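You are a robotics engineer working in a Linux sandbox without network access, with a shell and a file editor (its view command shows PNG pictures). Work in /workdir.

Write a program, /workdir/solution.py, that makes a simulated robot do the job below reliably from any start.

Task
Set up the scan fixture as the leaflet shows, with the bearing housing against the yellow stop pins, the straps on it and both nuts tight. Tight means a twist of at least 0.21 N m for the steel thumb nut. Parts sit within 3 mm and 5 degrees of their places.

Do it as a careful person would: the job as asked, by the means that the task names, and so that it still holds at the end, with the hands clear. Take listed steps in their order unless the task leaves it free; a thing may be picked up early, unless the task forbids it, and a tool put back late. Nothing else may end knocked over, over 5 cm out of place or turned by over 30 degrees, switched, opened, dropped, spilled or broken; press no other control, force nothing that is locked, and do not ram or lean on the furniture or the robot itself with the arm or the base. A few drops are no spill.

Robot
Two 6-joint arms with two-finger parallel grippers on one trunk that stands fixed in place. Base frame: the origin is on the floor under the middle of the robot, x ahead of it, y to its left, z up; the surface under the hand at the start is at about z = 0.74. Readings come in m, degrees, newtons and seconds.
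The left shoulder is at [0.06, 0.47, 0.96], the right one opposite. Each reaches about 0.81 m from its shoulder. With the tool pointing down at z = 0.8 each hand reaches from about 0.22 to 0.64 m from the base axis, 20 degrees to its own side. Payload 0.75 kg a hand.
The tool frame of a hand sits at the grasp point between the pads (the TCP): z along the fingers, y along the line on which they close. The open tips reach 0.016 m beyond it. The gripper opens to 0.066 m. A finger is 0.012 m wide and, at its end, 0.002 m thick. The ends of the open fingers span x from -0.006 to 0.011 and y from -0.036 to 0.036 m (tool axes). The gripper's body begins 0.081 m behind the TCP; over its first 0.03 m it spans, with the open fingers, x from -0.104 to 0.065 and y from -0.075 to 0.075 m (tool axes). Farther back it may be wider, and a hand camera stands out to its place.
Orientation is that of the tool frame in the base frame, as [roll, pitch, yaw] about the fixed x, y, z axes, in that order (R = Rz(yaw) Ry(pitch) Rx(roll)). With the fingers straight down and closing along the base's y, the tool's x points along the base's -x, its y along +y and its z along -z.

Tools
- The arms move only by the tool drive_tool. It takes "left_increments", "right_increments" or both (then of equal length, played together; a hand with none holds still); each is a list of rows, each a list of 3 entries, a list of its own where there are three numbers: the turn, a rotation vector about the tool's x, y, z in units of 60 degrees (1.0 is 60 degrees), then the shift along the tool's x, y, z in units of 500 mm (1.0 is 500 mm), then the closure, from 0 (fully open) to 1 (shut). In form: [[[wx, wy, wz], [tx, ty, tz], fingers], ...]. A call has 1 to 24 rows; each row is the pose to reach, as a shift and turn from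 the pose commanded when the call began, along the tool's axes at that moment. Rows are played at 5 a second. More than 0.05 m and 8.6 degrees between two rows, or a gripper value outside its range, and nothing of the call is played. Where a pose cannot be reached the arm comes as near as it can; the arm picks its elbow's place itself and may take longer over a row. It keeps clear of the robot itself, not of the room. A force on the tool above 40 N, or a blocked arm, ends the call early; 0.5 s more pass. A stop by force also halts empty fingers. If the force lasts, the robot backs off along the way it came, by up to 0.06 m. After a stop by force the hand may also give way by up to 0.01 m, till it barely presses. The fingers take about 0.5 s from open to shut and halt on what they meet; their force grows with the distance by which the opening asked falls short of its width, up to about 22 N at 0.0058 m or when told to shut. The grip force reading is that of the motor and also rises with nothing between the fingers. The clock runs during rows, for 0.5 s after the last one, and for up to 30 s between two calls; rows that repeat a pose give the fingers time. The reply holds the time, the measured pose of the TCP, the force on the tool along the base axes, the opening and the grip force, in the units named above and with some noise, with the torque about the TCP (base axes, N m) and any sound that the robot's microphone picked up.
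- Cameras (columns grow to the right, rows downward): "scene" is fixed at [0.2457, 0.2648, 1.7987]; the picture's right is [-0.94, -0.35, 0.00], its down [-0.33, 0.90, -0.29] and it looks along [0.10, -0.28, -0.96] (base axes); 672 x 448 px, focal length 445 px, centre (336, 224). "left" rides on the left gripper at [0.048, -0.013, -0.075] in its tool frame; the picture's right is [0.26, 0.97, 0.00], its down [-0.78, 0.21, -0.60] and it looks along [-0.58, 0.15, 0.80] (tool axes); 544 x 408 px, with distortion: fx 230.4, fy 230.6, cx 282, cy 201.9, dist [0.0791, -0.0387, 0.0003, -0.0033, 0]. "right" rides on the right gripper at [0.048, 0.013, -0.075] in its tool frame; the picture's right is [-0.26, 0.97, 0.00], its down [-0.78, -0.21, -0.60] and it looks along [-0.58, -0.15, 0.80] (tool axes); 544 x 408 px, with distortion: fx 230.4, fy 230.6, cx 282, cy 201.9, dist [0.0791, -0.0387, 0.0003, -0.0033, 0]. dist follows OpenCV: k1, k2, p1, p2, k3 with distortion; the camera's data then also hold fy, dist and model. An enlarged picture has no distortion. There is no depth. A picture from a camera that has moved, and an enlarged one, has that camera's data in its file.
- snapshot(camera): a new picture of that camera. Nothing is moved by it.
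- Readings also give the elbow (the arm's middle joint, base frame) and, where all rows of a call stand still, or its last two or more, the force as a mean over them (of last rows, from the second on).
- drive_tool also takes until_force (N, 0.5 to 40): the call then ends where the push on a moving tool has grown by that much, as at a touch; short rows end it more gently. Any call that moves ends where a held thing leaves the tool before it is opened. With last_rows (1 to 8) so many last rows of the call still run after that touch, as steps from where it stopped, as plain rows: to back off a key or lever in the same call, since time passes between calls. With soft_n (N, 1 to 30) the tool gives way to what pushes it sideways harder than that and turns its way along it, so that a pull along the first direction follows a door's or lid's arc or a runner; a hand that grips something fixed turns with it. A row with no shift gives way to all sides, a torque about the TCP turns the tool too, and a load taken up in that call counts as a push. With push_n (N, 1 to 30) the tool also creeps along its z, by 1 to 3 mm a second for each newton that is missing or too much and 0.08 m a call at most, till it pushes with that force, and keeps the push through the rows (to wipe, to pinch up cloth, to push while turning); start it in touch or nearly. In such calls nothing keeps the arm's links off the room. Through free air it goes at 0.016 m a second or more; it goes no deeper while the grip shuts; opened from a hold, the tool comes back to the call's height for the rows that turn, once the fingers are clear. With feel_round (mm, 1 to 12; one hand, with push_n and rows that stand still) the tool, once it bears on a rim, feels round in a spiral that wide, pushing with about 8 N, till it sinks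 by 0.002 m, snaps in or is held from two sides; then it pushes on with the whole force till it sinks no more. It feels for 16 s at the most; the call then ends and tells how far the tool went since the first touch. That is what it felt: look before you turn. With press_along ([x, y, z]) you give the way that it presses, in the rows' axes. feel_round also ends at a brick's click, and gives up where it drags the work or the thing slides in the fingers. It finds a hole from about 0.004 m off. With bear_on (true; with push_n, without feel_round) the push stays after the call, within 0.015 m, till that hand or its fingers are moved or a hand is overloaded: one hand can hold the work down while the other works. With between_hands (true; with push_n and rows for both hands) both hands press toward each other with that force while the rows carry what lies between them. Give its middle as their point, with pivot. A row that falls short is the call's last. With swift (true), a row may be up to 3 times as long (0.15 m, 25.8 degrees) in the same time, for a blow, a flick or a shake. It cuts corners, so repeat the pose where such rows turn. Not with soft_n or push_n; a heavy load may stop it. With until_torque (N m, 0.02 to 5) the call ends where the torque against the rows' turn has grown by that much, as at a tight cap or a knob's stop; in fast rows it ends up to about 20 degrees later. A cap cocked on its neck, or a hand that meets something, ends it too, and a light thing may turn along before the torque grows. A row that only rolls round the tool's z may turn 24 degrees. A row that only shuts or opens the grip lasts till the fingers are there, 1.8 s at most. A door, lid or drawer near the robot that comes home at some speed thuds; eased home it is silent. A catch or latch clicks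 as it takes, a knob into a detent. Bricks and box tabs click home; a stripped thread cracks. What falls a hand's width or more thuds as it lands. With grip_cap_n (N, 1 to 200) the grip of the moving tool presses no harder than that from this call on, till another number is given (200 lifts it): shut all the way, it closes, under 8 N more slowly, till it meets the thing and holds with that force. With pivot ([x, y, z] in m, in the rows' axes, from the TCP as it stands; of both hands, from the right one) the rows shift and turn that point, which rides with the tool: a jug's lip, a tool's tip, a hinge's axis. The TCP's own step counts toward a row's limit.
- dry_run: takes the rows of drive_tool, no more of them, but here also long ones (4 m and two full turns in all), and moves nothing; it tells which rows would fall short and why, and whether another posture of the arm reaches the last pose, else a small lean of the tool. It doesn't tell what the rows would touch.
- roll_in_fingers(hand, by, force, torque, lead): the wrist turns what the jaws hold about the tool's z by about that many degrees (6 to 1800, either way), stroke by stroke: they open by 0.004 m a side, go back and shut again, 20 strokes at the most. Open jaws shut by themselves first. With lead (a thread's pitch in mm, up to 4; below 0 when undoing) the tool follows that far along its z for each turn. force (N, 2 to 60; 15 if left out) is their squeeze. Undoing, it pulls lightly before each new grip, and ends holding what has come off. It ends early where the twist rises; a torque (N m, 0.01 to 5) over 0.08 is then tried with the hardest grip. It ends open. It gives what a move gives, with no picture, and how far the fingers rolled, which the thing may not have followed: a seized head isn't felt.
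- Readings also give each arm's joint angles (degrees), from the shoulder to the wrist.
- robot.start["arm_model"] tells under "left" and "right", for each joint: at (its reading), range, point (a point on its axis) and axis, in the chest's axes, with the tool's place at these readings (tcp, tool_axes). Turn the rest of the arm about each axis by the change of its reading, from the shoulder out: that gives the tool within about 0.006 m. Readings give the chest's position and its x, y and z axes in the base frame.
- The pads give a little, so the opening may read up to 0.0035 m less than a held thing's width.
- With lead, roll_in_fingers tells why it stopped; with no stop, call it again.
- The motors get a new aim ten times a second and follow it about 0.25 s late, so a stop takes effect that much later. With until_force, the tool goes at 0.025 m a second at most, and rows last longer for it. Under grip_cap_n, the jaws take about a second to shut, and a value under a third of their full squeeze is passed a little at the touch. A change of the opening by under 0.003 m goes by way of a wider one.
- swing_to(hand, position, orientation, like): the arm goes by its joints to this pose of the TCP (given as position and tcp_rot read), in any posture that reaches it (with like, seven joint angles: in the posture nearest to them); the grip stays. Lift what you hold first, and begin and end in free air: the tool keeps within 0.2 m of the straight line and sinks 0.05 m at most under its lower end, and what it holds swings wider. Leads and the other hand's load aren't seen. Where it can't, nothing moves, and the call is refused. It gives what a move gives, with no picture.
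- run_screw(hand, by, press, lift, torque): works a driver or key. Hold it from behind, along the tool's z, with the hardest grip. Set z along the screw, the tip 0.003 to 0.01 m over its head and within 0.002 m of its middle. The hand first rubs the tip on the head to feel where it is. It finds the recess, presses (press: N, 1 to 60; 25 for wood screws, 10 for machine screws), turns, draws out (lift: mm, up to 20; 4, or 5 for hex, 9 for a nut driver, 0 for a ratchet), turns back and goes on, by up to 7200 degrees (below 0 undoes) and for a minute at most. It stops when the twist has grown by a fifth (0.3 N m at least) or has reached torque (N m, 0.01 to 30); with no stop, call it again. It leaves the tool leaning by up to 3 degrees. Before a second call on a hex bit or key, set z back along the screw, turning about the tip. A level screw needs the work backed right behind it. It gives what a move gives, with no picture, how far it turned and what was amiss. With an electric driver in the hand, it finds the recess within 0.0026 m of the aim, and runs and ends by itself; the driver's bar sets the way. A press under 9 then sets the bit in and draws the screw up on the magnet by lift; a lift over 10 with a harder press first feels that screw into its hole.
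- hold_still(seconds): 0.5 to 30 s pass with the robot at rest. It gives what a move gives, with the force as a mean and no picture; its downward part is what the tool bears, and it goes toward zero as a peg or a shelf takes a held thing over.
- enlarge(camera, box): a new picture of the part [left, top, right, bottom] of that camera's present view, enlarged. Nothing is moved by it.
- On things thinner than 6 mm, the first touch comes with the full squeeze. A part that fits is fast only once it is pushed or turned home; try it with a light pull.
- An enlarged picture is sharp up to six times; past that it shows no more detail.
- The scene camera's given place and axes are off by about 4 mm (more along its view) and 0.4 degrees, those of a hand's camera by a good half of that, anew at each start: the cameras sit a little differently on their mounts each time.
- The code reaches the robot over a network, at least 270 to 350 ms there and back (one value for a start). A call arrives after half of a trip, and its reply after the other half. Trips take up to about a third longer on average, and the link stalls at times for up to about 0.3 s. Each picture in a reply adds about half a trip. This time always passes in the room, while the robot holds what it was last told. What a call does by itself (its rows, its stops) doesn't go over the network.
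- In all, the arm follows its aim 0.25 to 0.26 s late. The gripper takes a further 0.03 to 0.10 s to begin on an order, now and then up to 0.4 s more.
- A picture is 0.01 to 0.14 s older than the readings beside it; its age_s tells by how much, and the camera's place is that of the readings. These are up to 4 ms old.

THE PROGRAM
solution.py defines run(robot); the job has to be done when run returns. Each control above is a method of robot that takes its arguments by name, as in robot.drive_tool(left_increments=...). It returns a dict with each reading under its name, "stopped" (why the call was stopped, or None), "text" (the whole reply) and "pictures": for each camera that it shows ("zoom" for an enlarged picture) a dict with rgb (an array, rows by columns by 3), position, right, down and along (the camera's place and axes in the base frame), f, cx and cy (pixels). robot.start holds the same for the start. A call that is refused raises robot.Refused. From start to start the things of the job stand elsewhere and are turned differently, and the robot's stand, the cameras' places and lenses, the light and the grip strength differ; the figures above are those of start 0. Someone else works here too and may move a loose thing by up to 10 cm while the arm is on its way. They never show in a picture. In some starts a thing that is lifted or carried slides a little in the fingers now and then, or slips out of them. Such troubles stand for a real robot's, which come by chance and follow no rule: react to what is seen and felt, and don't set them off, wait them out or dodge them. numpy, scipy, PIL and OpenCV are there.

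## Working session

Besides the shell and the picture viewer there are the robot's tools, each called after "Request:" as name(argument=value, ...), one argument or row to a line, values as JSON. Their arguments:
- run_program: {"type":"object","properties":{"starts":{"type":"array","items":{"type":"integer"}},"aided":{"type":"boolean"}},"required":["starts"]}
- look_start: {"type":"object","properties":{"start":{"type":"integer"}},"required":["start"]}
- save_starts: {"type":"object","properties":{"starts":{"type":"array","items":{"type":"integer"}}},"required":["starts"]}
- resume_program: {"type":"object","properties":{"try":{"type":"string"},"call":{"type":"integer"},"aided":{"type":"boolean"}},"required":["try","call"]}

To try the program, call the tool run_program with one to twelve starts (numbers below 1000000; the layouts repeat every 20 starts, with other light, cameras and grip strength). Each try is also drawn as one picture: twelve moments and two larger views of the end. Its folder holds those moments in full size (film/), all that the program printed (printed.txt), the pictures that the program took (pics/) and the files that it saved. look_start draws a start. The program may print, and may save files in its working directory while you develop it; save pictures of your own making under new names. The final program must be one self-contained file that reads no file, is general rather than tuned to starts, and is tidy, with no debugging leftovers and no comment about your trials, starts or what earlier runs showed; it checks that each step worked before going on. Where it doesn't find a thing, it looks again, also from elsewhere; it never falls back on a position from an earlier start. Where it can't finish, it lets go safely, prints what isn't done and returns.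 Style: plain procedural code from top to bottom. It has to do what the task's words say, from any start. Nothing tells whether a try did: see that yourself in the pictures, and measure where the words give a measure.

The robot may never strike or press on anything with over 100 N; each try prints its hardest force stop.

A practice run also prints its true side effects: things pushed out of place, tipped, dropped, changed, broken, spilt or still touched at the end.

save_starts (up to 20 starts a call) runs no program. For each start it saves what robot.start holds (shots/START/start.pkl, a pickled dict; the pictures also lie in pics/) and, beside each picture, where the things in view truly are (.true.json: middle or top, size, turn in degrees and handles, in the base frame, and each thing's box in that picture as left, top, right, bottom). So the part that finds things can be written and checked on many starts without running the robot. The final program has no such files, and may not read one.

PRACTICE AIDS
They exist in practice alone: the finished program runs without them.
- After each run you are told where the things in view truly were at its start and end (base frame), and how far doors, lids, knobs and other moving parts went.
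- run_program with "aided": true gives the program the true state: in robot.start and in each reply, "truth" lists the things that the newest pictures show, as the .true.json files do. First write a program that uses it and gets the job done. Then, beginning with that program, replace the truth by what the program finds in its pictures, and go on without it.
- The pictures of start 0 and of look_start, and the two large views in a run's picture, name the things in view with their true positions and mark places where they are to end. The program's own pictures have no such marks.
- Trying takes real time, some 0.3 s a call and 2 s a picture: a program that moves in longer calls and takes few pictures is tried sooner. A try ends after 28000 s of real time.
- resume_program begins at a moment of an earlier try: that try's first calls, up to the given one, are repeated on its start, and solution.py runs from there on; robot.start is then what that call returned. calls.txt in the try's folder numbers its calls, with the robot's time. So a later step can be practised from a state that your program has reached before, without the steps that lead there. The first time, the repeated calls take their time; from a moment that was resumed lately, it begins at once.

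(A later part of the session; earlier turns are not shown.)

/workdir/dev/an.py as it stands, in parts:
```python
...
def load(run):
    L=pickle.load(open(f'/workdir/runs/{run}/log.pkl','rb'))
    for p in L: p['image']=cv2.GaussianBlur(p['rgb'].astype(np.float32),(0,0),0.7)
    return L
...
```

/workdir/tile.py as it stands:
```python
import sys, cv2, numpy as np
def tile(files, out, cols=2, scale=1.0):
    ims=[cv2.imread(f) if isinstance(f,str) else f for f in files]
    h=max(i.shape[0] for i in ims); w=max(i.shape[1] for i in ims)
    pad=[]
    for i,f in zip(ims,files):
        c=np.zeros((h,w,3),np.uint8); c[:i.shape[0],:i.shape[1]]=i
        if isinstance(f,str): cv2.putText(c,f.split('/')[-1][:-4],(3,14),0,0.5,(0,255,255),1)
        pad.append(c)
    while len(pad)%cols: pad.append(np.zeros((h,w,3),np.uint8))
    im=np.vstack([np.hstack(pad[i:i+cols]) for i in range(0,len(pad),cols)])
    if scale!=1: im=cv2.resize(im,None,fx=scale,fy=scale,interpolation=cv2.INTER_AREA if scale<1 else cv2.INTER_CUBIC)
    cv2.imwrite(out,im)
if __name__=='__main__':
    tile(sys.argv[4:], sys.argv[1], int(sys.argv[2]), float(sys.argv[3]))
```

View /workdir/start0/pics/000_scene.png

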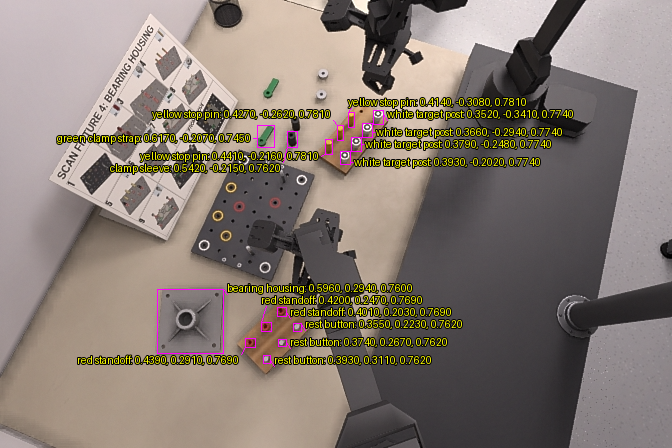

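```bash
cd /workdir; ls runs | tail -30 | tr '\n' ' '; grep -v "plate \|found" runs/012_start0/trace.txt | cut -c1-150 | head -230
```

```text
007_start6 008_start6 009_start0 009_start1 009_start12 009_start15 009_start18 009_start2 009_start3 009_start5 009_start8 009_start9 010_start0 010_start1 010_start2 011_start0 011_start1 012_start0 012_start10 012_start11 012_start13 012_start14 012_start2 012_start4 012_start7 013_start0 014_start0 015_start0 016_start0 017_start0   83.8 == checkpoint 0 (0, 'standoff') call 53
  98.0 take left standoff lean 42 moved [-0.38  1.29 -0.05] 0.9
 101.2    miss [-0.13  2.03 -0.73]
 102.6    miss [-1.01 -0.29 -0.61]
 103.8    shut 17.1 [-0.91 -0.2  -0.52]
 106.0    lifted [ 0.13 -1.6   0.46] [2.3, -4.4, -2.5]
 110.8    over [-0.44  0.78 16.91] [-7.6, 5.4, 0.4]
 110.8    in hand [-0.39 -0.03  0.21] [ 0.08  0.64 -0.  ] 0.92
 114.3    miss [ 0.4   0.64 -1.61]
 116.9    fed [ 2.13 -2.24  0.67] [-10.1, 9.4, 4.7]
 118.6    miss [0.69 0.38 0.51]
 121.6    fed [ 1.75 -2.28  0.41] [-6.4, 6.3, 3.7]
 123.3    in hand [-0.32 -0.45 -0.1 ] [0.07 0.54 0.  ] 0.96
 125.3    miss [ 0.61 -2.31  2.6 ]
 126.7    miss [ 0.93 -0.52  2.05]
 131.2    fed [-0.13 -0.47 -4.33] [1.4, -1.5, 2.6]
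 133.2    pressed [ 0.31 -0.36  0.27] [-8.3, 8.4, 7.6]
 137.6    sits [0.4  0.02 0.3 ] [-0.29 -0.51  0.  ] 0.9
 137.6 == checkpoint 1 (1, 'standoff') call 77
 142.5 take left standoff lean 30 moved [-0.04  0.67 -0.08] 0.94
 145.7    miss [-0.42 -0.16  0.07]
 146.9    shut 17.1 [-0.79  0.52 -0.14]
 149.2    lifted [-0.48  0.45 -1.2 ] [1.2, -2.7, -3.6]
 154.3    over [-1.87  0.8  15.77] [-6.4, 7.5, 0.4]
 154.3    in hand [-0.32  0.45  0.03] [ 0.06  0.61 -0.  ] 1.0
 157.5    miss [-0.2  -0.56  0.2 ]
 160.5    fed [ 0.27  0.86 -6.52] [-6.6, 8.2, 3.7]
 162.5    pressed [ 1.45 -0.21  0.33] [-8.6, 10.3, 6.5]
 166.8    sits [ 0.37 -0.22  0.33] [-0.21 -0.38  0.  ] 0.94
 166.8 == checkpoint 2 (2, 'standoff') call 91
 171.8 take left standoff lean 15 moved [ 0.03  0.5  -0.03] 0.91
 175.0    miss [-0.35  0.17  0.53]
 176.2    shut 17.6 [-0.85  0.44  0.37]
 178.4    lifted [-1.12  0.5  -0.94] [3.9, -1.1, -2.5]
 183.3    over [-0.05  0.55 16.7 ] [-1.2, 1.4, 0.8]
 183.3    in hand [-0.97  0.15  0.3 ] [ 0.    0.78 -0.  ] 0.92
 186.6    miss [ 0.38  0.86 -1.27]
 188.0    miss [-0.26  0.59 -0.6 ]
 190.9    fed [ 1.78 -0.73 -0.51] [3.3, -3.2, 7.3]
 192.5    miss [-0.26  0.14  0.57]
 195.5    fed [ 0.84  0.4  -6.42] [-10.8, 11.1, 2.0]
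 197.6    pressed [0.8 0.1 0.7] [-6.8, 6.8, 4.2]
 201.6    sits [-0.07 -0.32  0.69] [-0.07 -0.21  0.  ] 0.98
 201.6 == checkpoint 3 (3, 'button') call 108
 207.8 take left button lean 39 moved [0.31 0.2  0.  ] 0.96
 210.9    miss [ 0.7   1.91 -0.4 ]
 212.3    miss [ 0.33 -1.33  0.3 ]
 213.6    shut 14.5 [ 0.61 -1.12  0.52]
 215.8    lifted [ 0.37 -0.77  0.35] [1.6, -2.2, -2.2]
 220.4    over [ 2.85  1.85 16.2 ] [2.0, -1.4, -0.2]
 220.4    in hand [ 0.44 -0.27  0.15] [0.05 0.09 0.  ] 0.92
 223.8    miss [ 1.16  1.18 -1.18]
 225.2    miss [ 0.42  1.   -1.88]
 229.5    fed [ 0.69  0.55 -4.86] [-5.2, 4.8, 2.6]
 231.5    pressed [ 0.98 -0.76  0.98] [-10.9, 9.6, 5.9]
 235.8    sits [ 0.65 -0.24  0.53] [-0.17 -0.25 -0.  ] 0.99
 235.8 == checkpoint 4 (4, 'button') call 126
 240.8 take left button lean 30 moved [ 0.1   0.32 -0.04] 0.93
 243.9    miss [1.08 0.36 0.68]
 245.2    shut 14.8 [0.77 0.76 0.49]
 247.5    lifted [-0.97  0.87 -0.7 ] [0.9, 0.4, -3.6]
 252.1    over [-2.92 -3.99 19.06] [-1.3, 1.3, 1.3]
 252.1    in hand [-0.61 -0.3  -0.72] [ 0.   -0.29  0.  ] 0.97
 255.7    miss [0.86 0.01 2.77]
 259.1    fed [-0.96  0.89 -8.39] [-9.2, 10.9, 3.0]
 260.9    pressed [ 1.04 -1.03 -0.2 ] [0.6, -0.9, 8.2]
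 265.2    sits [ 0.37 -0.53  0.63] [-0.12 -0.1   0.  ] 0.98
 265.2 == checkpoint 5 (5, 'button') call 140
 270.1 take left button lean 15 moved [-0.31 -0.   -0.01] 0.96
 273.2    miss [-0.85 -0.24 -0.24]
 274.4    shut 14.3 [-0.21 -0.89 -0.1 ]
 276.7    lifted [-1.32  0.18 -0.81] [-0.6, 0.3, -2.5]
 281.1    over [-1.85  0.8  15.08] [-2.2, 2.1, 0.3]
 281.1    in hand [-0.53 -0.05 -0.44] [-0.02  0.01  0.  ] 0.94
 284.3    miss [0.22 0.14 0.43]
 287.3    fed [-0.28  0.19 -8.85] [6.4, -6.5, 2.9]
 289.1    pressed [ 0.62 -1.12  0.36] [-10.9, 10.3, 5.7]
 293.4    sits [ 0.26 -1.12  0.54] [-0.05 -0.17  0.  ] 0.97
 293.4 == checkpoint 6 (6, 'pin') call 154
 301.4 take right pin lean 3 moved [-0.19 -0.14  0.17] 0.98
 304.7    miss [ 0.34 -0.12  0.48]
 305.9    shut 14.3 [0.25 0.08 0.48]
 308.2    lifted [ 0.51  0.62 -2.  ] [5.1, 1.6, -3.6]
 312.8    over [-1.66  2.65 16.13] [-1.6, -0.8, 0.1]
 312.8    in hand [-0.76 -1.14  0.52] [-0.01 -0.2   0.  ] 0.64
 312.8    in hand [-1.16 -0.91  1.88] [-0.06 -3.08  0.  ] 0.72
 312.8    in hand [-0.87 -0.97  1.1 ] [-0.12 -3.49 -0.  ] 0.75
 316.2    miss [0.11 0.71 2.35]
 319.4    fed [-0.92 -0.75 -7.93] [1.6, 1.9, 2.8]
 321.2    pressed [0.46 1.   0.73] [-4.8, -5.5, 8.2]
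 325.5    sits [-0.67  0.02  1.75] [ 0.04 -0.11  0.  ] 0.96
 334.9 take left pin lean 42 moved [-0.37 -0.03  0.18] 0.94
 338.1    miss [-1.28 -0.3  -2.62]
 339.5    miss [ 0.04 -1.09  1.5 ]
 341.0    miss [-1.99 -1.34 -0.33]
 343.6    shut 14.1 [0.46 0.14 0.07]
 345.8    lifted [ 0.23 -0.   -1.48] [7.3, -9.2, -3.2]
 350.5    over [ 1.41  4.58 14.16] [-7.2, 3.9, 1.0]
 350.5    in hand [ 1.48 -0.34  0.9 ] [-0.11 -1.6   0.  ] 0.92
 353.8    miss [ 0.51 -1.3   0.42]
 355.2    miss [-0.74 -1.2   1.64]
 359.6    fed [ 0.78 -0.25 -3.18] [-3.6, 1.6, 1.9]
 361.9    pressed [ 1.02 -0.74  0.45] [7.4, -4.7, 7.9]
 366.3    sits [0.07 0.05 0.66] [-0.2  -0.13 -0.  ] 0.94
 366.3 == checkpoint 7 (7, 'pin') call 189
 374.9 take right pin lean 6 moved [0.07 0.54 0.18] 0.98
 378.3    miss [-0.65  0.16  0.05]
 379.5    shut 14.1 [-0.98 -0.05  0.03]
 381.8    lifted [-1.97 -1.52 -1.71] [-1.0, -1.0, -2.5]
 386.2    over [-1.36  0.62 15.97] [2.1, 1.6, 0.7]
 386.2    in hand [-1.01 -0.52  0.57] [ 0.03 -0.01  0.  ] 0.93
 389.5    miss [-0.41 -1.06 -3.49]
 390.9    miss [ 1.18 -0.17 -0.11]
 395.2    fed [2.36 0.79 0.34] [0.1, -0.2, 5.8]
 396.8    miss [ 0.4  -0.93 -1.83]
 398.2    miss [ 0.47 -0.34  1.16]
 401.3    fed [ 1.51  2.55 -1.25] [7.5, 6.7, 6.0]
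 403.1    in hand [-2.07  0.02 -0.42] [-0.21  2.91  0.  ] 0.84
 405.2    miss [-0.65  0.9  -1.11]
 406.6    miss [-1.28  0.15 -1.22]
 411.1    fed [-0.99 -0.38 -6.28] [-5.8, -5.6, 0.6]
 413.1    pressed [ 0.14  0.74 -0.39] [-4.7, -4.1, 6.9]
 417.1    sits [-0.37  0.07  1.74] [ 0.16 -0.14  0.  ] 0.97
 426.6 take left pin lean 24 moved [0.15 0.29 0.24] 0.9
 429.9    miss [-0.39  0.23  0.73]
 431.1    shut 13.899999999999999 [ 0.07 -0.08  1.23]
 433.4    lifted [ 1.32 -0.39  0.94] [-1.0, 1.4, -1.0]
 437.8    over [ 3.    3.84 18.42] [-1.9, 1.0, -0.4]
 437.8    in hand [ 0.42 -0.06  0.92] [ 0.01 -0.25  0.  ] 0.91
 441.5    miss [-0.94 -0.79 -1.62]
 442.9    miss [ 1.65 -0.92  2.54]
 447.4    fed [-0.69  0.33 -6.11] [-2.8, 2.1, 1.8]
 449.5    pressed [ 0.37 -0.52  0.87] [-13.3, 8.9, 7.7]
 453.7    sits [-0.09 -0.29  1.52] [-0.26 -0.37  0.  ] 0.97
 453.7 == checkpoint 8 (8, 'pin') call 232
 462.7 take right pin lean 39 moved [0.12 1.39 0.18] 0.81
 466.0    miss [-0.46 -0.24 -0.16]
 467.2    shut 14.1 [-0.84  0.18 -0.05]
 469.5    lifted [ 0.21 -0.57 -0.58] [1.8, 0.5, -4.2]
 474.2    over [ 1.67 -0.51 16.51] [-1.9, -1.6, -0.5]
 474.2    in hand [ 0.32 -0.38 -0.02] [-0.01  0.04  0.  ] 0.91
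 477.6    miss [-0.58 -2.03 -3.08]
 479.0    miss [1.25 0.62 1.72]
 483.3    fed [ 1.41  1.13 -0.67] [4.8, 3.1, 1.9]
 485.1    miss [-0.98 -0.65  0.39]
 486.8    miss [0.93 1.2  3.79]
 491.2    fed [ 0.08  0.25 -8.5 ] [5.0, 2.9, 1.1]
 493.1    pressed [ 0.87  1.01 -0.29] [8.3, 7.1, 7.3]
 497.5    sits [0.2  0.07 0.41] [ 0.06 -0.07 -0.  ] 0.93
 497.5 == checkpoint 9 (9, 'sleeve') call 253
 503.6 take right sleeve lean 0 moved [-0.12  0.19  0.05] 0.87
 506.9    miss [-1.7   0.69  0.37]
 508.3    miss [-0.37  1.16  0.57]
 509.5    shut 20.7 [0.94 1.44 0.75]
 511.3    lifted [ 0.57 -0.69 -1.2 ] [-1.4, -1.2, -3.0]
 516.7    over [-5.04  1.98 16.26] [-5.1, -6.1, 0.3]
 516.7    in hand [ 0.55 -0.4  -0.22] [-0.01  0.1   0.  ] 0.9
 520.4    pressed [0.03 0.36 0.19] [3.3, 5.4, 9.0]
 524.5    sits [-0.38  0.38  0.83] [ 0.04  0.07 -0.  ] 0.93
 534.3 take left sleeve lean 6 moved [0.09 0.19 0.05] 0.93
 537.4    miss [ 0.44  1.31 -0.22]
 538.7    shut 21.3 [ 0.64  1.32 -0.32]
 540.5    lifted [ 0.07  0.56 -0.05] [2.5, -3.5, -2.1]
 543.9    over [ 1.53  5.75 17.3 ] [-9.7, 9.1, -1.7]
 543.9    in hand [ 0.29  0.14 -0.47] [ 0.01  0.53 -0.  ] 0.92
 547.3    miss [-0.03 -0.53 -2.49]
 549.7    fed [-0.22  0.55 -4.62] [-2.0, 2.4, 2.4]
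 554.8    pressed [ 0.4   0.34 -0.23] [-4.6, 5.1, 5.1]
 559.0    sits [0.02 0.3  0.02] [-0.09  0.03 -0.  ] 0.84
 559.0 == checkpoint 10 (10, 'sleeve') call 282
 567.7 take right sleeve lean 6 moved [-0.31  0.54  0.07] 0.94
 570.9    miss [-1.21 -0.36 -1.25]
 572.1    shut 21.1 [-1.   -0.82 -0.86]
 574.0    lifted [ 0.99  0.5  -1.2 ] [4.1, 3.1, -4.1]
 577.2    over [-4.46  1.11 15.06] [-9.2, -7.5, -1.7]
 577.2    in hand [-0.05 -0.42  0.4 ] [-0.05  0.92  0.  ] 0.91
 580.7    miss [2.57 0.35 0.87]
 582.1    miss [ 0.63 -0.51 -2.43]
 584.5    fed [ 0.   -0.5  -5.32] [-4.0, -3.8, 1.5]
 589.6    pressed [0.42 0.02 0.04] [-2.3, -1.1, 6.1]
 593.8    sits [-0.36  0.18 -0.04] [0.41 0.99 0.  ] 0.78
 593.8 == checkpoint 11 (11, 'housing') call 298
 602.5 take left housing lean 30 moved [-0.61 -0.01  0.31] 0.68
 605.7    miss [-0.01 -0.26  1.64]
 607.1    miss [ 0.1   1.03 -0.47]
 608.8    shut 45.8 [ 0.39  0.46 -0.45]
 610.6    lifted [-0.38  0.43 -0.65] [2.8, 0.1, -6.4]
 615.1    over [-5.76 -3.42 12.07] [6.7, -6.0, -2.9]
 615.1    in hand [-1.75  0.35  0.57] [0.03 0.79 1.62] 0.57
 615.1    in hand [-3.43  0.19  1.22] [-0.1   1.16  1.49] 0.66
 617.9    miss [ -0.9    2.09 -11.02]
 619.7    miss [ 1.74 -0.49  8.18]
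 621.5    miss [-0.15  1.07 -2.85]
 624.0    pressed [ 2.23 -1.24  2.59] [0.5, 0.3, 4.7]
 625.8    pressed [ 1.74 -0.71  2.65] [-7.0, 6.6, 6.8]
 628.6    pushed [ 0.84 -7.24  2.51] -0.2046072794049753 [-15.8, 10.6, 0.0]
 632.0    pushed [ 2.8  -1.52  2.38] -0.16276810026788086 [16.0, -15.0, -4.5]
 636.1    sits [ 3.69 -3.55  1.19] [ 0.05  0.17 -1.29] 0.77
 636.1 == checkpoint 12 (12, 'strap') call 317
 649.9 take right strap lean 18 moved [-0.55  0.49 -0.11] 0.81
 653.1    miss [ 0.14  0.08 -1.13]
 654.5    shut 23.099999999999998 [ 0.69 -0.34 -1.12]
 656.4    lifted [-0.51 -0.13 -0.1 ] [15.3, 7.4, -3.4]
 662.0    over [-2.6   1.49 19.46] [-1.1, -1.6, 0.5]
 662.0    in hand [ 1.62 -0.11 -1.08] [-0.   -0.18 -0.76] 0.67
 665.8    pressed [0.66 0.26 0.13] [-0.7, 2.1, 1.6]
 670.1    sits [-0.12 -1.35 -0.02] [ 0.12 -0.25 -0.17] 0.88
 680.4 take left strap lean 6 moved [ 0.36 -2.65 -0.09] 0.89
 683.6    miss [-0.78  0.67 -0.53]
 684.8    shut 23.099999999999998 [-1.09 -0.11 -0.4 ]
 686.9    lifted [-0.26 -0.2   0.53] [-0.3, 0.1, -2.5]
 690.7    over [ 3.57  3.2  21.92] [3.5, -2.2, 0.3]
 690.7    in hand [ 0.88 -0.41  0.8 ] [0.04 0.35 1.59] 0.87
 694.6    miss [-1.54  0.03  0.48]
 696.0    miss [ 0.25 -1.05  1.69]
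 700.1    fed [-0.1   0.23 -5.34] [0.1, -0.2, 2.1]
 703.0    pressed [ 0.61 -0.61  0.79] [-7.3, 6.4, 6.6]
 707.2    sits [0.22 0.35 1.19] [ 0.94  0.27 -0.27] 0.84
 707.2 == checkpoint 13 (13, 'strap') call 347
 722.5 take right strap lean 18 moved [-0.69  1.02 -0.01] 0.74
 725.7    miss [-0.98 -0.14  0.  ]
 727.0    shut 22.8 [-0.59 -0.45  0.09]
 728.8    lifted [ 1.06 -0.49  1.5 ] [7.6, 2.0, -2.1]
 736.0    over [-3.81  1.9  17.68] [-2.1, -1.2, 0.0]
 736.0    in hand [-0.02 -0.71 -0.7 ] [ 0.08 -1.37  0.47] 0.61
 736.0    in hand [-0.2  -0.72 -0.55] [ 0.05 -0.06  0.04] 0.7
 739.9    pressed [ 0.43  0.26 -0.07] [-0.6, 0.2, 3.5]
 744.2    sits [-0.48 -1.17 -0.3 ] [0.28 1.4  0.5 ] 0.87
 753.3 take right strap lean 6 moved [-0.27 -2.48  0.06] 0.95
 756.5    miss [-0.88 -1.11  0.14]
```

```bash
cd /workdir; cat dev/an.py; cat runs/017_start0/trace.txt | cut -c1-220 | head -40
```

```text
import sys, pickle, numpy as np, cv2
sys.path.insert(0,'/workdir')
from tile import tile
np.set_printoptions(precision=2,suppress=True,linewidth=190)
def load(run):
    L=pickle.load(open(f'/workdir/runs/{run}/log.pkl','rb'))
    for p in L: p['image']=cv2.GaussianBlur(p['rgb'].astype(np.float32),(0,0),0.7)
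    return L
def bgr(p,gain=1.0): return np.clip(p['rgb'][:,:,::-1]*gain,0,255).astype('u1').copy()
 948.6    miss [-0.76  0.7  -1.64]
 955.2 bite -0.003 1 [-3.4 -1.  20.1] [-6.  -0.5 20.1] 0.0257 [0.23 0.21 0.39 0.51] [-1.4, 0.2, 0.8] -74.0
 958.1    miss [-0.34  1.41  0.95]
 959.5    miss [0.45 1.47 0.44]
 961.0    miss [-0.97  0.34 -2.94]
 969.7 bite -0.003 1 [-3.8 -0.7 20.8] [-8.7 -0.5 20.6] 0.0242 [0.31 0.3  0.3  0.24 0.32] [-10.4, -7.4, -0.2] -76.0
 972.6    miss [-0.79  1.3   0.43]
 974.0    miss [ 0.69 -1.9   0.73]
 975.5    miss [ 1.12 -1.38  1.54]
 986.7 bite -0.003 1 [-2.8 -0.5 23. ] [-6.9 -0.4 23. ] 0.0253 [0.27 0.25 0.15 0.22 0.18 0.37 0.53] [-1.1, 0.2, -0.1] -78.0
 994.2    miss [-0.86  0.93  1.68]
 995.7    miss [0.01 1.53 4.45]
 997.3    miss [-0.15  0.62 -0.53]
1007.6 bite -0.005 -1 [-4.6 -0.6 21.3] [-5.6 -0.6 21.6] 0.0258 [-0.09 -0.47 -0.36 -0.3  -0.27 -0.23 -0.2 ] [0.1, -0.1, 0.8] -57.0
1015.3    miss [-0.62 -0.41 -2.88]
1016.7    miss [ 0.81  0.58 -1.57]
1019.7 plain -69.0
1023.0    miss [ 2.13  3.33 -3.49]
1024.7    miss [-0.29  0.94  0.05]
1034.4 bite -0.0045 1 [-4.3 -0.8 22.2] [-8.9 -0.6 22. ] 0.024 [0.22 0.35 0.43 0.48 0.25 0.22 0.33] [-2.8, -0.8, -0.2] -78.0
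1037.5    miss [-1.45  0.59  2.63]
1038.9    miss [-0.2  -0.5   3.15]
1040.4    miss [0.44 0.04 2.17]
1049.6 bite -0.0045 1 [-5.4 -0.7 18.6] [-9.  -0.5 18.1] 0.0239 [0.29 0.47 0.37 0.19 0.35] [-0.4, 0.3, 1.9] -79.0
1052.8    miss [-2.08  1.65 -2.48]
1054.2    miss [-1.19 -2.02  1.43]
1055.6    miss [-0.06 -0.23  1.16]
1066.1 bite -0.0045 1 [-4.4 -0.7 22.9] [-7.1 -0.4 22.9] 0.0252 [0.08 0.45 0.27 0.29 0.18 0.13 0.5 ] [-10.0, -7.4, 1.2] -80.0
1073.7    miss [-0.33 -0.57 -1.54]
1083.4 bite -0.005 -1 [-5.7 -0.7 20.3] [-6.  -0.6 20.3] 0.0254 [-0.44 -0.46 -0.37 -0.27 -0.26 -0.2  -0.21] [-8.6, -6.1, 0.2] -56.0
1091.5    miss [-0.18 -0.56 -0.39]
1094.8 plain -70.0
1102.8    miss [-1.82 -0.48 -2.04]
1104.2    miss [-0.47 -0.13 -3.15]
1105.7    miss [ 0.86  0.75 -2.23]
1114.6 bite -0.006 1 [-5.8 -0.6 20.3] [-8.5 -0.6 20.1] 0.0242 [0.31 0.39 0.49 0.28 0.1 ] [-9.7, -6.1, -1.0] -78.0
1117.5    miss [-1.37  1.38  0.64]
1118.9    miss [-0.46  0.95  3.95]
1120.5    miss [-0.9   0.98  0.06]
1128.6 bite -0.006 1 [-5.4 -0.6 22.1] [-8.4 -0.6 22.1] 0.0243 [0.09 0.47 0.28 0.26] [5.8, 5.8, 4.3] -78.0
```

```bash
cd /workdir; cat dev/e2.py dev/e3.py | head -120; python - <<'E'
import pickle,numpy as np
np.set_printoptions(precision=3,suppress=True,linewidth=190)
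C=pickle.load(open('runs/017_start0/calls.pkl','rb'))
for a,b in list(zip(C,C[1:]))[:40]:
    print('%.1f'%b['t'],np.degrees(b['aim']-a['aim']),np.degrees(b['q']-a['q']),np.degrees(b['q']-b['aim']))
E
```

```text
import pickle, time
log=[]
def run(robot):
    try: main(robot)
    finally: pickle.dump(log,open('log.pkl','wb'))
def main(robot):
    st={'r':robot.start}; cmd={}
    def call(name, **kw):
        r=getattr(robot,name)(**kw)
        if r.get('stopped'): print(name,r['stopped'])
        if 'left_position' in r: st['r']=r
        return r
    def play(qs,tag='',g=0,hands=SIDE,**kw):
        a={}
        for h in hands:
            p0,R0=cmd[h]; rows=[]
            for q in qs:
                p,R=fk(h,q)
                rows.append([list(np.degrees(Rot.from_matrix(R0.T@R).as_rotvec())/60),list(R0.T@(p-p0)/0.5),g])
            a[h+'_increments']=rows; cmd[h]=(p,R)
        r=call('drive_tool',**a,**kw); st['q']=qs[-1]
        log.append(dict(kind='move',q=qs[-1],r=r,tag=tag))
    def ramp(q,n,hold=0,**kw):
        q0=st['q']; play([q0+(q-q0)*k/n for k in range(1,n+1)]+[q]*hold,**kw)
    for h in SIDE:
        p=np.array([0.3,0.42*SIDE[h],1.0]); R=tool(0,0)
        r=call('swing_to',hand=h,position=list(p),orientation=[180,0,180]); cmd[h]=(p,R)
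    st['q']=ik('right',p,R)[0]
    p=np.array([0.66,-0.25,0.88]); q0=ik('right',p,tool(radial('right',p),25))[0]
    ramp(q0,20,2,tag='go')
    D=np.radians(1)
    for k in list(range(1,16))+list(range(14,-16,-1))+list(range(-14,6)):
        ramp(q0+k*0.15*D,1,tag='step')
    r=call('hold_still',seconds=5); log.append(dict(kind='move',q=st['q'],r=r,tag='wait'))
    rng=np.random.default_rng(0)
    for n,hold in ((1,0),(3,1),(8,1)):
        for s in (1,1,1,-1,-1,-1,-1,-1,1,1,1):
            ramp(st['q']+s*D*np.array([1,1.3,1.3,1.3,1.3,1.3])*rng.uniform(0.7,1.2,6),n,hold,tag=f'ramp{n}')
        ramp(q0,3,tag='go')
    A=np.array([0.7,1.6,-1.8,1,1,1])*D
    for n,per in ((12,2),(20,4),(22,2)):
        for rep in range(6):
            q=q0+rng.uniform(-1,1,6)*D
            ramp(q,2,tag='go')
            w=[(1 if (k//(per//2))%2 else -1)*(1-k/n) for k in range(n)]
            play([q+A*x for x in w]+[q,q],tag=f'dith{n}_{per}')
    # gripper shape
    ramp(ik('right',np.array([0.3,-0.42,1.0]),tool(0,0))[0],20,tag='go')
    h='right'
    for az,tilt,roll,g in ((40,0,0,0),(40,0,45,0),(40,0,90,0),(40,0,135,0),(40,0,-45,0.7),(40,0,-90,0.7),(40,45,0,0.7),(40,80,0,0.7),(40,80,90,0.7),(40,80,-90,0.7),(40,80,170,0.7)):
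        p=np.array([0.45,-0.1,0.9 if tilt<40 else 0.98]); q=ik(h,p,tool(az,tilt,roll))[0]
        n=int(np.degrees(abs(q-st['q']).max())/3.5)+2
        if n>22: ramp((q+st['q'])/2,min(22,n//2+1),hands=[h],g=g,tag='shape'); n=min(22,n//2+1)
        ramp(q,n,2,hands=[h],g=g,tag='shape')
        c=robot.start['pictures']['scene']; P=p-tool(az,tilt,roll)[:,2]*0.085-c['position']; d=P@c['along']
        u=c['cx']+c['f']*(P@c['right'])/d; v=c['cy']+c['f']*(P@c['down'])/d; w=c['f']*0.14/d
        try:
            r=call('enlarge',camera='scene',box=[max(0,u-1.5*w),max(0,v-w),min(672,u+1.5*w),min(448,v+w)])
            log.append(dict(kind='pic',pic=r['pictures']['zoom'],r=st['r']))
        except robot.Refused as e: print(e)
    pickle.dump(log,open('log.pkl','wb'))
def lean_for(hand, p, heading, least=0):
    for lean in np.radians(np.arange(least, 60, 1.0)):
        if np.linalg.norm(p - tool_axes(heading, lean)[:, 2] * HAND - shoulder(hand)) < 0.595: return lean
def run(robot):
    try: main(robot)
    finally: save_log()
def main(robot):
    begin(robot)
    truth = robot.start['truth']
    for h in SIDE:
        synchronise(h)
        move(h, (np.array([0.3, 0.42 * SIDE[h], 1.0]), tool_axes(0, 0)))
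    for h in SIDE:
        s = SIDE[h]
        S['tag'] = 'cal'
        for x, y, z, da, lean in ((0.44, 0.12, 0.92, 0, 0), (0.50, 0.12, 0.89, -25, 3), (0.54, 0.03, 0.88, 0, 32), (0.60, 0.12, 0.88, -10, 28), (0.42, 0.03, 0.88, 40, 10), (0.45, 0.28, 0.90, -30, 10)):
            p = np.array([x, y * s, z]); R = tool_axes(bearing(h, p) + np.radians(da) * s, np.radians(lean))
            move(h, (p, R)); trace('arrive', (tool_pose(h)[0] - p) * 1000)
            learn_from_plate(photograph(h), True)
        print(np.degrees(S[h]['errors'][:6]), S[h]['errors'][6:19] * 1000, np.degrees(S[h]['errors'][19:]))
        S['tag'] = 'finger'
        move(h, (np.array([0.33, 0.42 * s, 0.92]), tool_axes(0.5*s, 0)), (np.array([0.30, 0.55 * s, 0.80]), tool_axes(0.5*s, 0)))
        for w in (0.066, 0.05, 0.036, 0.024, 0.015, 0.0):
            set_opening(h, w); trace('open', w, S[h]['opening']); photograph(h)
            photograph(h, [180, 90, 384, 243])
        set_opening(h, 0.066)
        move(h, (np.array([0.33, 0.42 * s, 0.92]), tool_axes(0, 0)))
        done = set()
        if h == 'right':
            truth.append(dict(name='nut', centre=[0.542, -0.297, 0.746], foot_top_z=[0.74, 0.752]))
        for t in truth:
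            c = np.array(t['centre'])
            if c[1] * s < 0 or t['name'] in done: continue
            done.add(t['name']); S['tag'] = t['name']
            for da, lean, up in ((0, 0, 0.04), (30, 30, 0.03), (-30, 25, 0.05)):
                p = np.r_[c[:2], max(t['foot_top_z'][1] + up, 0.835)]
                hd = bearing(h, p) + np.radians(da)
                R = tool_axes(hd, lean_for(h, p, hd, lean))
                p = p - np.array([np.cos(hd), np.sin(hd), 0]) * 0.03
                move(h, (tool_pose(h)[0] + [0, 0, 0.03], tool_pose(h)[1]), (p + [0, 0, 0.03], R), (p, R)); trace('arrive', (tool_pose(h)[0] - p) * 1000)
                pic = photograph(h)
                u, v = project(pic, c); w = 140 if 'housing' in t['name'] else 70
                u = np.clip(u, w, 544 - w); v = np.clip(v, w * .75, 408 - w * .75)
                photograph(h, [u - w, v - w * .75, u + w, v + w * .75])
        if h == 'right':
            S['tag'] = 'stud'
            for da, lean in ((0, 3), (30, 30), (-30, 25)):
                c = np.array([0.52, -0.1, 0.80]); p = c + [0, 0, 0.055]; hd = bearing(h, p) + np.radians(da)
                p = p - np.array([np.cos(hd), np.sin(hd), 0]) * 0.03; R = tool_axes(hd, lean_for(h, p, hd, lean))
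                move(h, (p + [0, 0, 0.03], R), (p, R))
                pic = photograph(h); learn_from_plate(pic)
                u, v = project(pic, c); w = 100
                u = np.clip(u, w, 544 - w); v = np.clip(v, w * .75, 408 - w * .75)
                photograph(h, [u - w, v - w * .75, u + w, v + w * .75])
        move(h, (tool_pose(h)[0] + [0, 0, 0.06], tool_pose(h)[1]), (np.array([0.3, 0.42 * SIDE[h], 1.0]), tool_axes(0, 0)))
944.8 [-0.039 -0.57  -6.92  -0.018  7.2   -0.162] [-0.007 -1.095 -4.373 -0.198  5.309 -0.339] [ 0.009  0.77   3.262 -0.279 -1.834 -0.392]
948.6 [ -0.187  -1.992  12.776   0.259 -11.011   9.152] [-0.006 -1.655 10.41   0.403 -9.535  9.637] [ 0.19   1.106  0.895 -0.135 -0.358  0.092]
950.3 [0. 0. 0. 0. 0. 0.] [-0.001  0.031 -0.017  0.     0.04  -0.002] [ 0.189  1.138  0.878 -0.135 -0.318  0.09 ]
951.5 [0. 0. 0. 0. 0. 4.] [-0.006  0.029 -0.114  0.007  0.294  3.242] [ 0.183  1.167  0.765 -0.128 -0.024 -0.667]
952.8 [0. 0. 0. 0. 0. 4.] [ 0.009 -0.016  0.071  0.097  0.097  4.149] [ 0.192  1.151  0.836 -0.03   0.073 -0.519]
954.0 [0. 0. 0. 0. 0. 4.] [ 0.031 -0.002 -0.014  0.026  0.245  3.364] [ 0.223  1.148  0.822 -0.004  0.317 -1.155]
955.2 [0. 0. 0. 0. 0. 4.] [ 0.012  0.014 -0.011  0.086 -0.018  3.953] [ 0.235  1.162  0.811  0.082  0.299 -1.202]
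957.1 [0. 0. 0. 0. 0. 0.] [ 0.003  0.027 -0.537 -0.1    0.068  0.705] [ 0.238  1.19   0.274 -0.018  0.367 -0.497]
958.1 [  0.      0.      0.      0.      0.    -11.338] [ -0.019   0.001  -0.043  -0.011  -0.248 -10.458] [ 0.219  1.191  0.23  -0.029  0.12   0.383]
959.5 [ 0.047 -0.766 -0.003 -0.07  -0.012  1.101] [-0.034 -0.029  0.154 -0.024 -0.345  0.289] [ 0.138  1.928  0.387  0.018 -0.213 -0.429]
961.0 [ 0.006 -0.22   0.468 -0.017 -0.254  0.113] [-0.006 -0.175  0.995  0.026 -0.52   0.052] [ 0.126  1.973  0.914  0.061 -0.48  -0.49 ]
962.4 [-0.017 -0.15   0.07  -0.042 -0.044  0.092] [-0.015 -0.158 -0.031  0.013  0.198  0.389] [ 0.128  1.965  0.813  0.117 -0.238 -0.193]
963.6 [0. 0. 0. 0. 0. 0.] [ 0.028 -0.007  0.017 -0.069 -0.053  0.068] [ 0.155  1.959  0.83   0.047 -0.291 -0.126]
964.8 [0. 0. 0. 0. 0. 4.] [ 0.009 -0.03   0.11   0.071  0.144  3.1  ] [ 0.165  1.928  0.94   0.119 -0.147 -1.025]
966.0 [0. 0. 0. 0. 0. 4.] [ 0.013 -0.     0.002  0.146  0.226  3.896] [ 0.177  1.928  0.943  0.264  0.079 -1.129]
967.2 [0. 0. 0. 0. 0. 4.] [ 0.02  -0.056  0.076  0.036  0.023  4.108] [ 0.197  1.872  1.019  0.3    0.102 -1.021]
968.4 [0. 0. 0. 0. 0. 4.] [ 0.045  0.027 -0.039  0.099  0.223  4.216] [ 0.243  1.9    0.98   0.399  0.325 -0.805]
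969.7 [0. 0. 0. 0. 0. 4.] [ 0.125 -0.003 -0.029 -0.043  0.26   4.013] [ 0.367  1.897  0.952  0.356  0.584 -0.792]
971.6 [0. 0. 0. 0. 0. 0.] [-0.096  0.027 -1.002 -0.286 -0.219  0.569] [ 0.271  1.924 -0.05   0.069  0.365 -0.223]
972.6 [  0.      0.      0.      0.      0.    -15.576] [ -0.019  -0.032   0.7     0.005  -0.663 -14.704] [ 0.252  1.892  0.65   0.074 -0.298  0.649]
974.0 [-0.033 -0.068  0.045 -0.046 -0.119  1.255] [-0.307 -0.018 -0.02  -0.079  0.28   0.297] [-0.023  1.942  0.585  0.041  0.101 -0.309]
975.5 [ 0.289 -0.002  0.14   0.031 -0.21  -0.074] [-0.012 -0.094  0.031  0.074 -0.163 -0.008] [-0.323  1.85   0.475  0.084  0.149 -0.243]
976.9 [ 0.077  0.296  0.128 -0.046 -0.145  0.018] [ 0.3    0.014  0.09  -0.158 -0.209  0.011] [-0.101  1.568  0.437 -0.028  0.085 -0.25 ]
978.1 [0. 0. 0. 0. 0. 0.] [-0.004  0.005 -0.031 -0.05   0.056  0.   ] [-0.105  1.573  0.406 -0.077  0.141 -0.25 ]
979.3 [0. 0. 0. 0. 0. 4.] [-0.006 -0.004  0.026  0.009 -0.188  3.4  ] [-0.111  1.569  0.433 -0.068 -0.047 -0.849]
980.6 [0. 0. 0. 0. 0. 4.] [ 0.014 -0.202  0.396  0.014 -0.303  4.111] [-0.096  1.368  0.829 -0.054 -0.35  -0.739]
981.8 [0. 0. 0. 0. 0. 4.] [ 0.043 -0.245  0.486  0.099 -0.254  4.018] [-0.053  1.122  1.315  0.045 -0.604 -0.72 ]
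983.0 [0. 0. 0. 0. 0. 4.] [ 0.097  0.009 -0.021 -0.1    0.239  4.003] [ 0.043  1.132  1.294 -0.055 -0.365 -0.717]
984.2 [0. 0. 0. 0. 0. 4.] [ 0.046  0.043 -0.087  0.078  0.205  4.166] [ 0.089  1.175  1.206  0.023 -0.16  -0.551]
985.5 [0. 0. 0. 0. 0. 4.] [ 0.027  0.055 -0.107  0.155  0.231  3.752] [ 0.117  1.23   1.1    0.178  0.071 -0.799]
986.7 [0. 0. 0. 0. 0. 4.] [ 0.143 -0.014  0.006 -0.236  0.055  3.535] [ 0.259  1.217  1.105 -0.058  0.127 -1.264]
988.6 [0. 0. 0. 0. 0. 0.] [-0.054 -0.057  0.113  0.068 -0.676  0.776] [ 0.206  1.16   1.218  0.01  -0.55  -0.488]
990.6 [ 0.232 -1.757 -4.353 -0.035  5.24  -0.245] [-0.023 -1.184 -4.895 -0.141  5.613  0.261] [-0.049  1.733  0.676 -0.097 -0.177  0.018]
994.2 [ -0.558   1.333   6.102   0.138  -6.09  -39.362] [ -0.367   0.245   6.614   0.272  -6.316 -39.208] [ 0.142  0.645  1.188  0.037 -0.403  0.171]
995.7 [-0.001 -0.    -0.308 -0.038  0.046  0.   ] [-0.008  0.219 -0.961 -0.004  0.696 -0.013] [0.134 0.864 0.535 0.071 0.248 0.158]
997.3 [-0.031  0.103  0.447 -0.02  -0.165 -0.109] [-0.028  0.364  0.243 -0.087 -0.322 -0.004] [0.137 1.124 0.331 0.003 0.09  0.263]
999.0 [0. 0. 0. 0. 0. 0.] [ 0.007  0.013  0.001  0.002 -0.037  0.003] [0.144 1.138 0.332 0.005 0.053 0.267]
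1000.3 [ 0.  0.  0.  0.  0. -4.] [-0.026 -0.029  0.07  -0.003  0.134 -3.765] [0.118 1.109 0.402 0.002 0.187 0.501]
1001.5 [ 0.  0.  0.  0.  0. -4.] [-0.022 -0.021  0.022 -0.033  0.2   -3.161] [ 0.096  1.089  0.424 -0.031  0.387  1.34 ]
1002.8 [ 0.  0.  0.  0.  0. -4.] [-0.071  0.146 -0.302  0.04   0.239 -4.242] [0.025 1.235 0.122 0.009 0.626 1.099]
```

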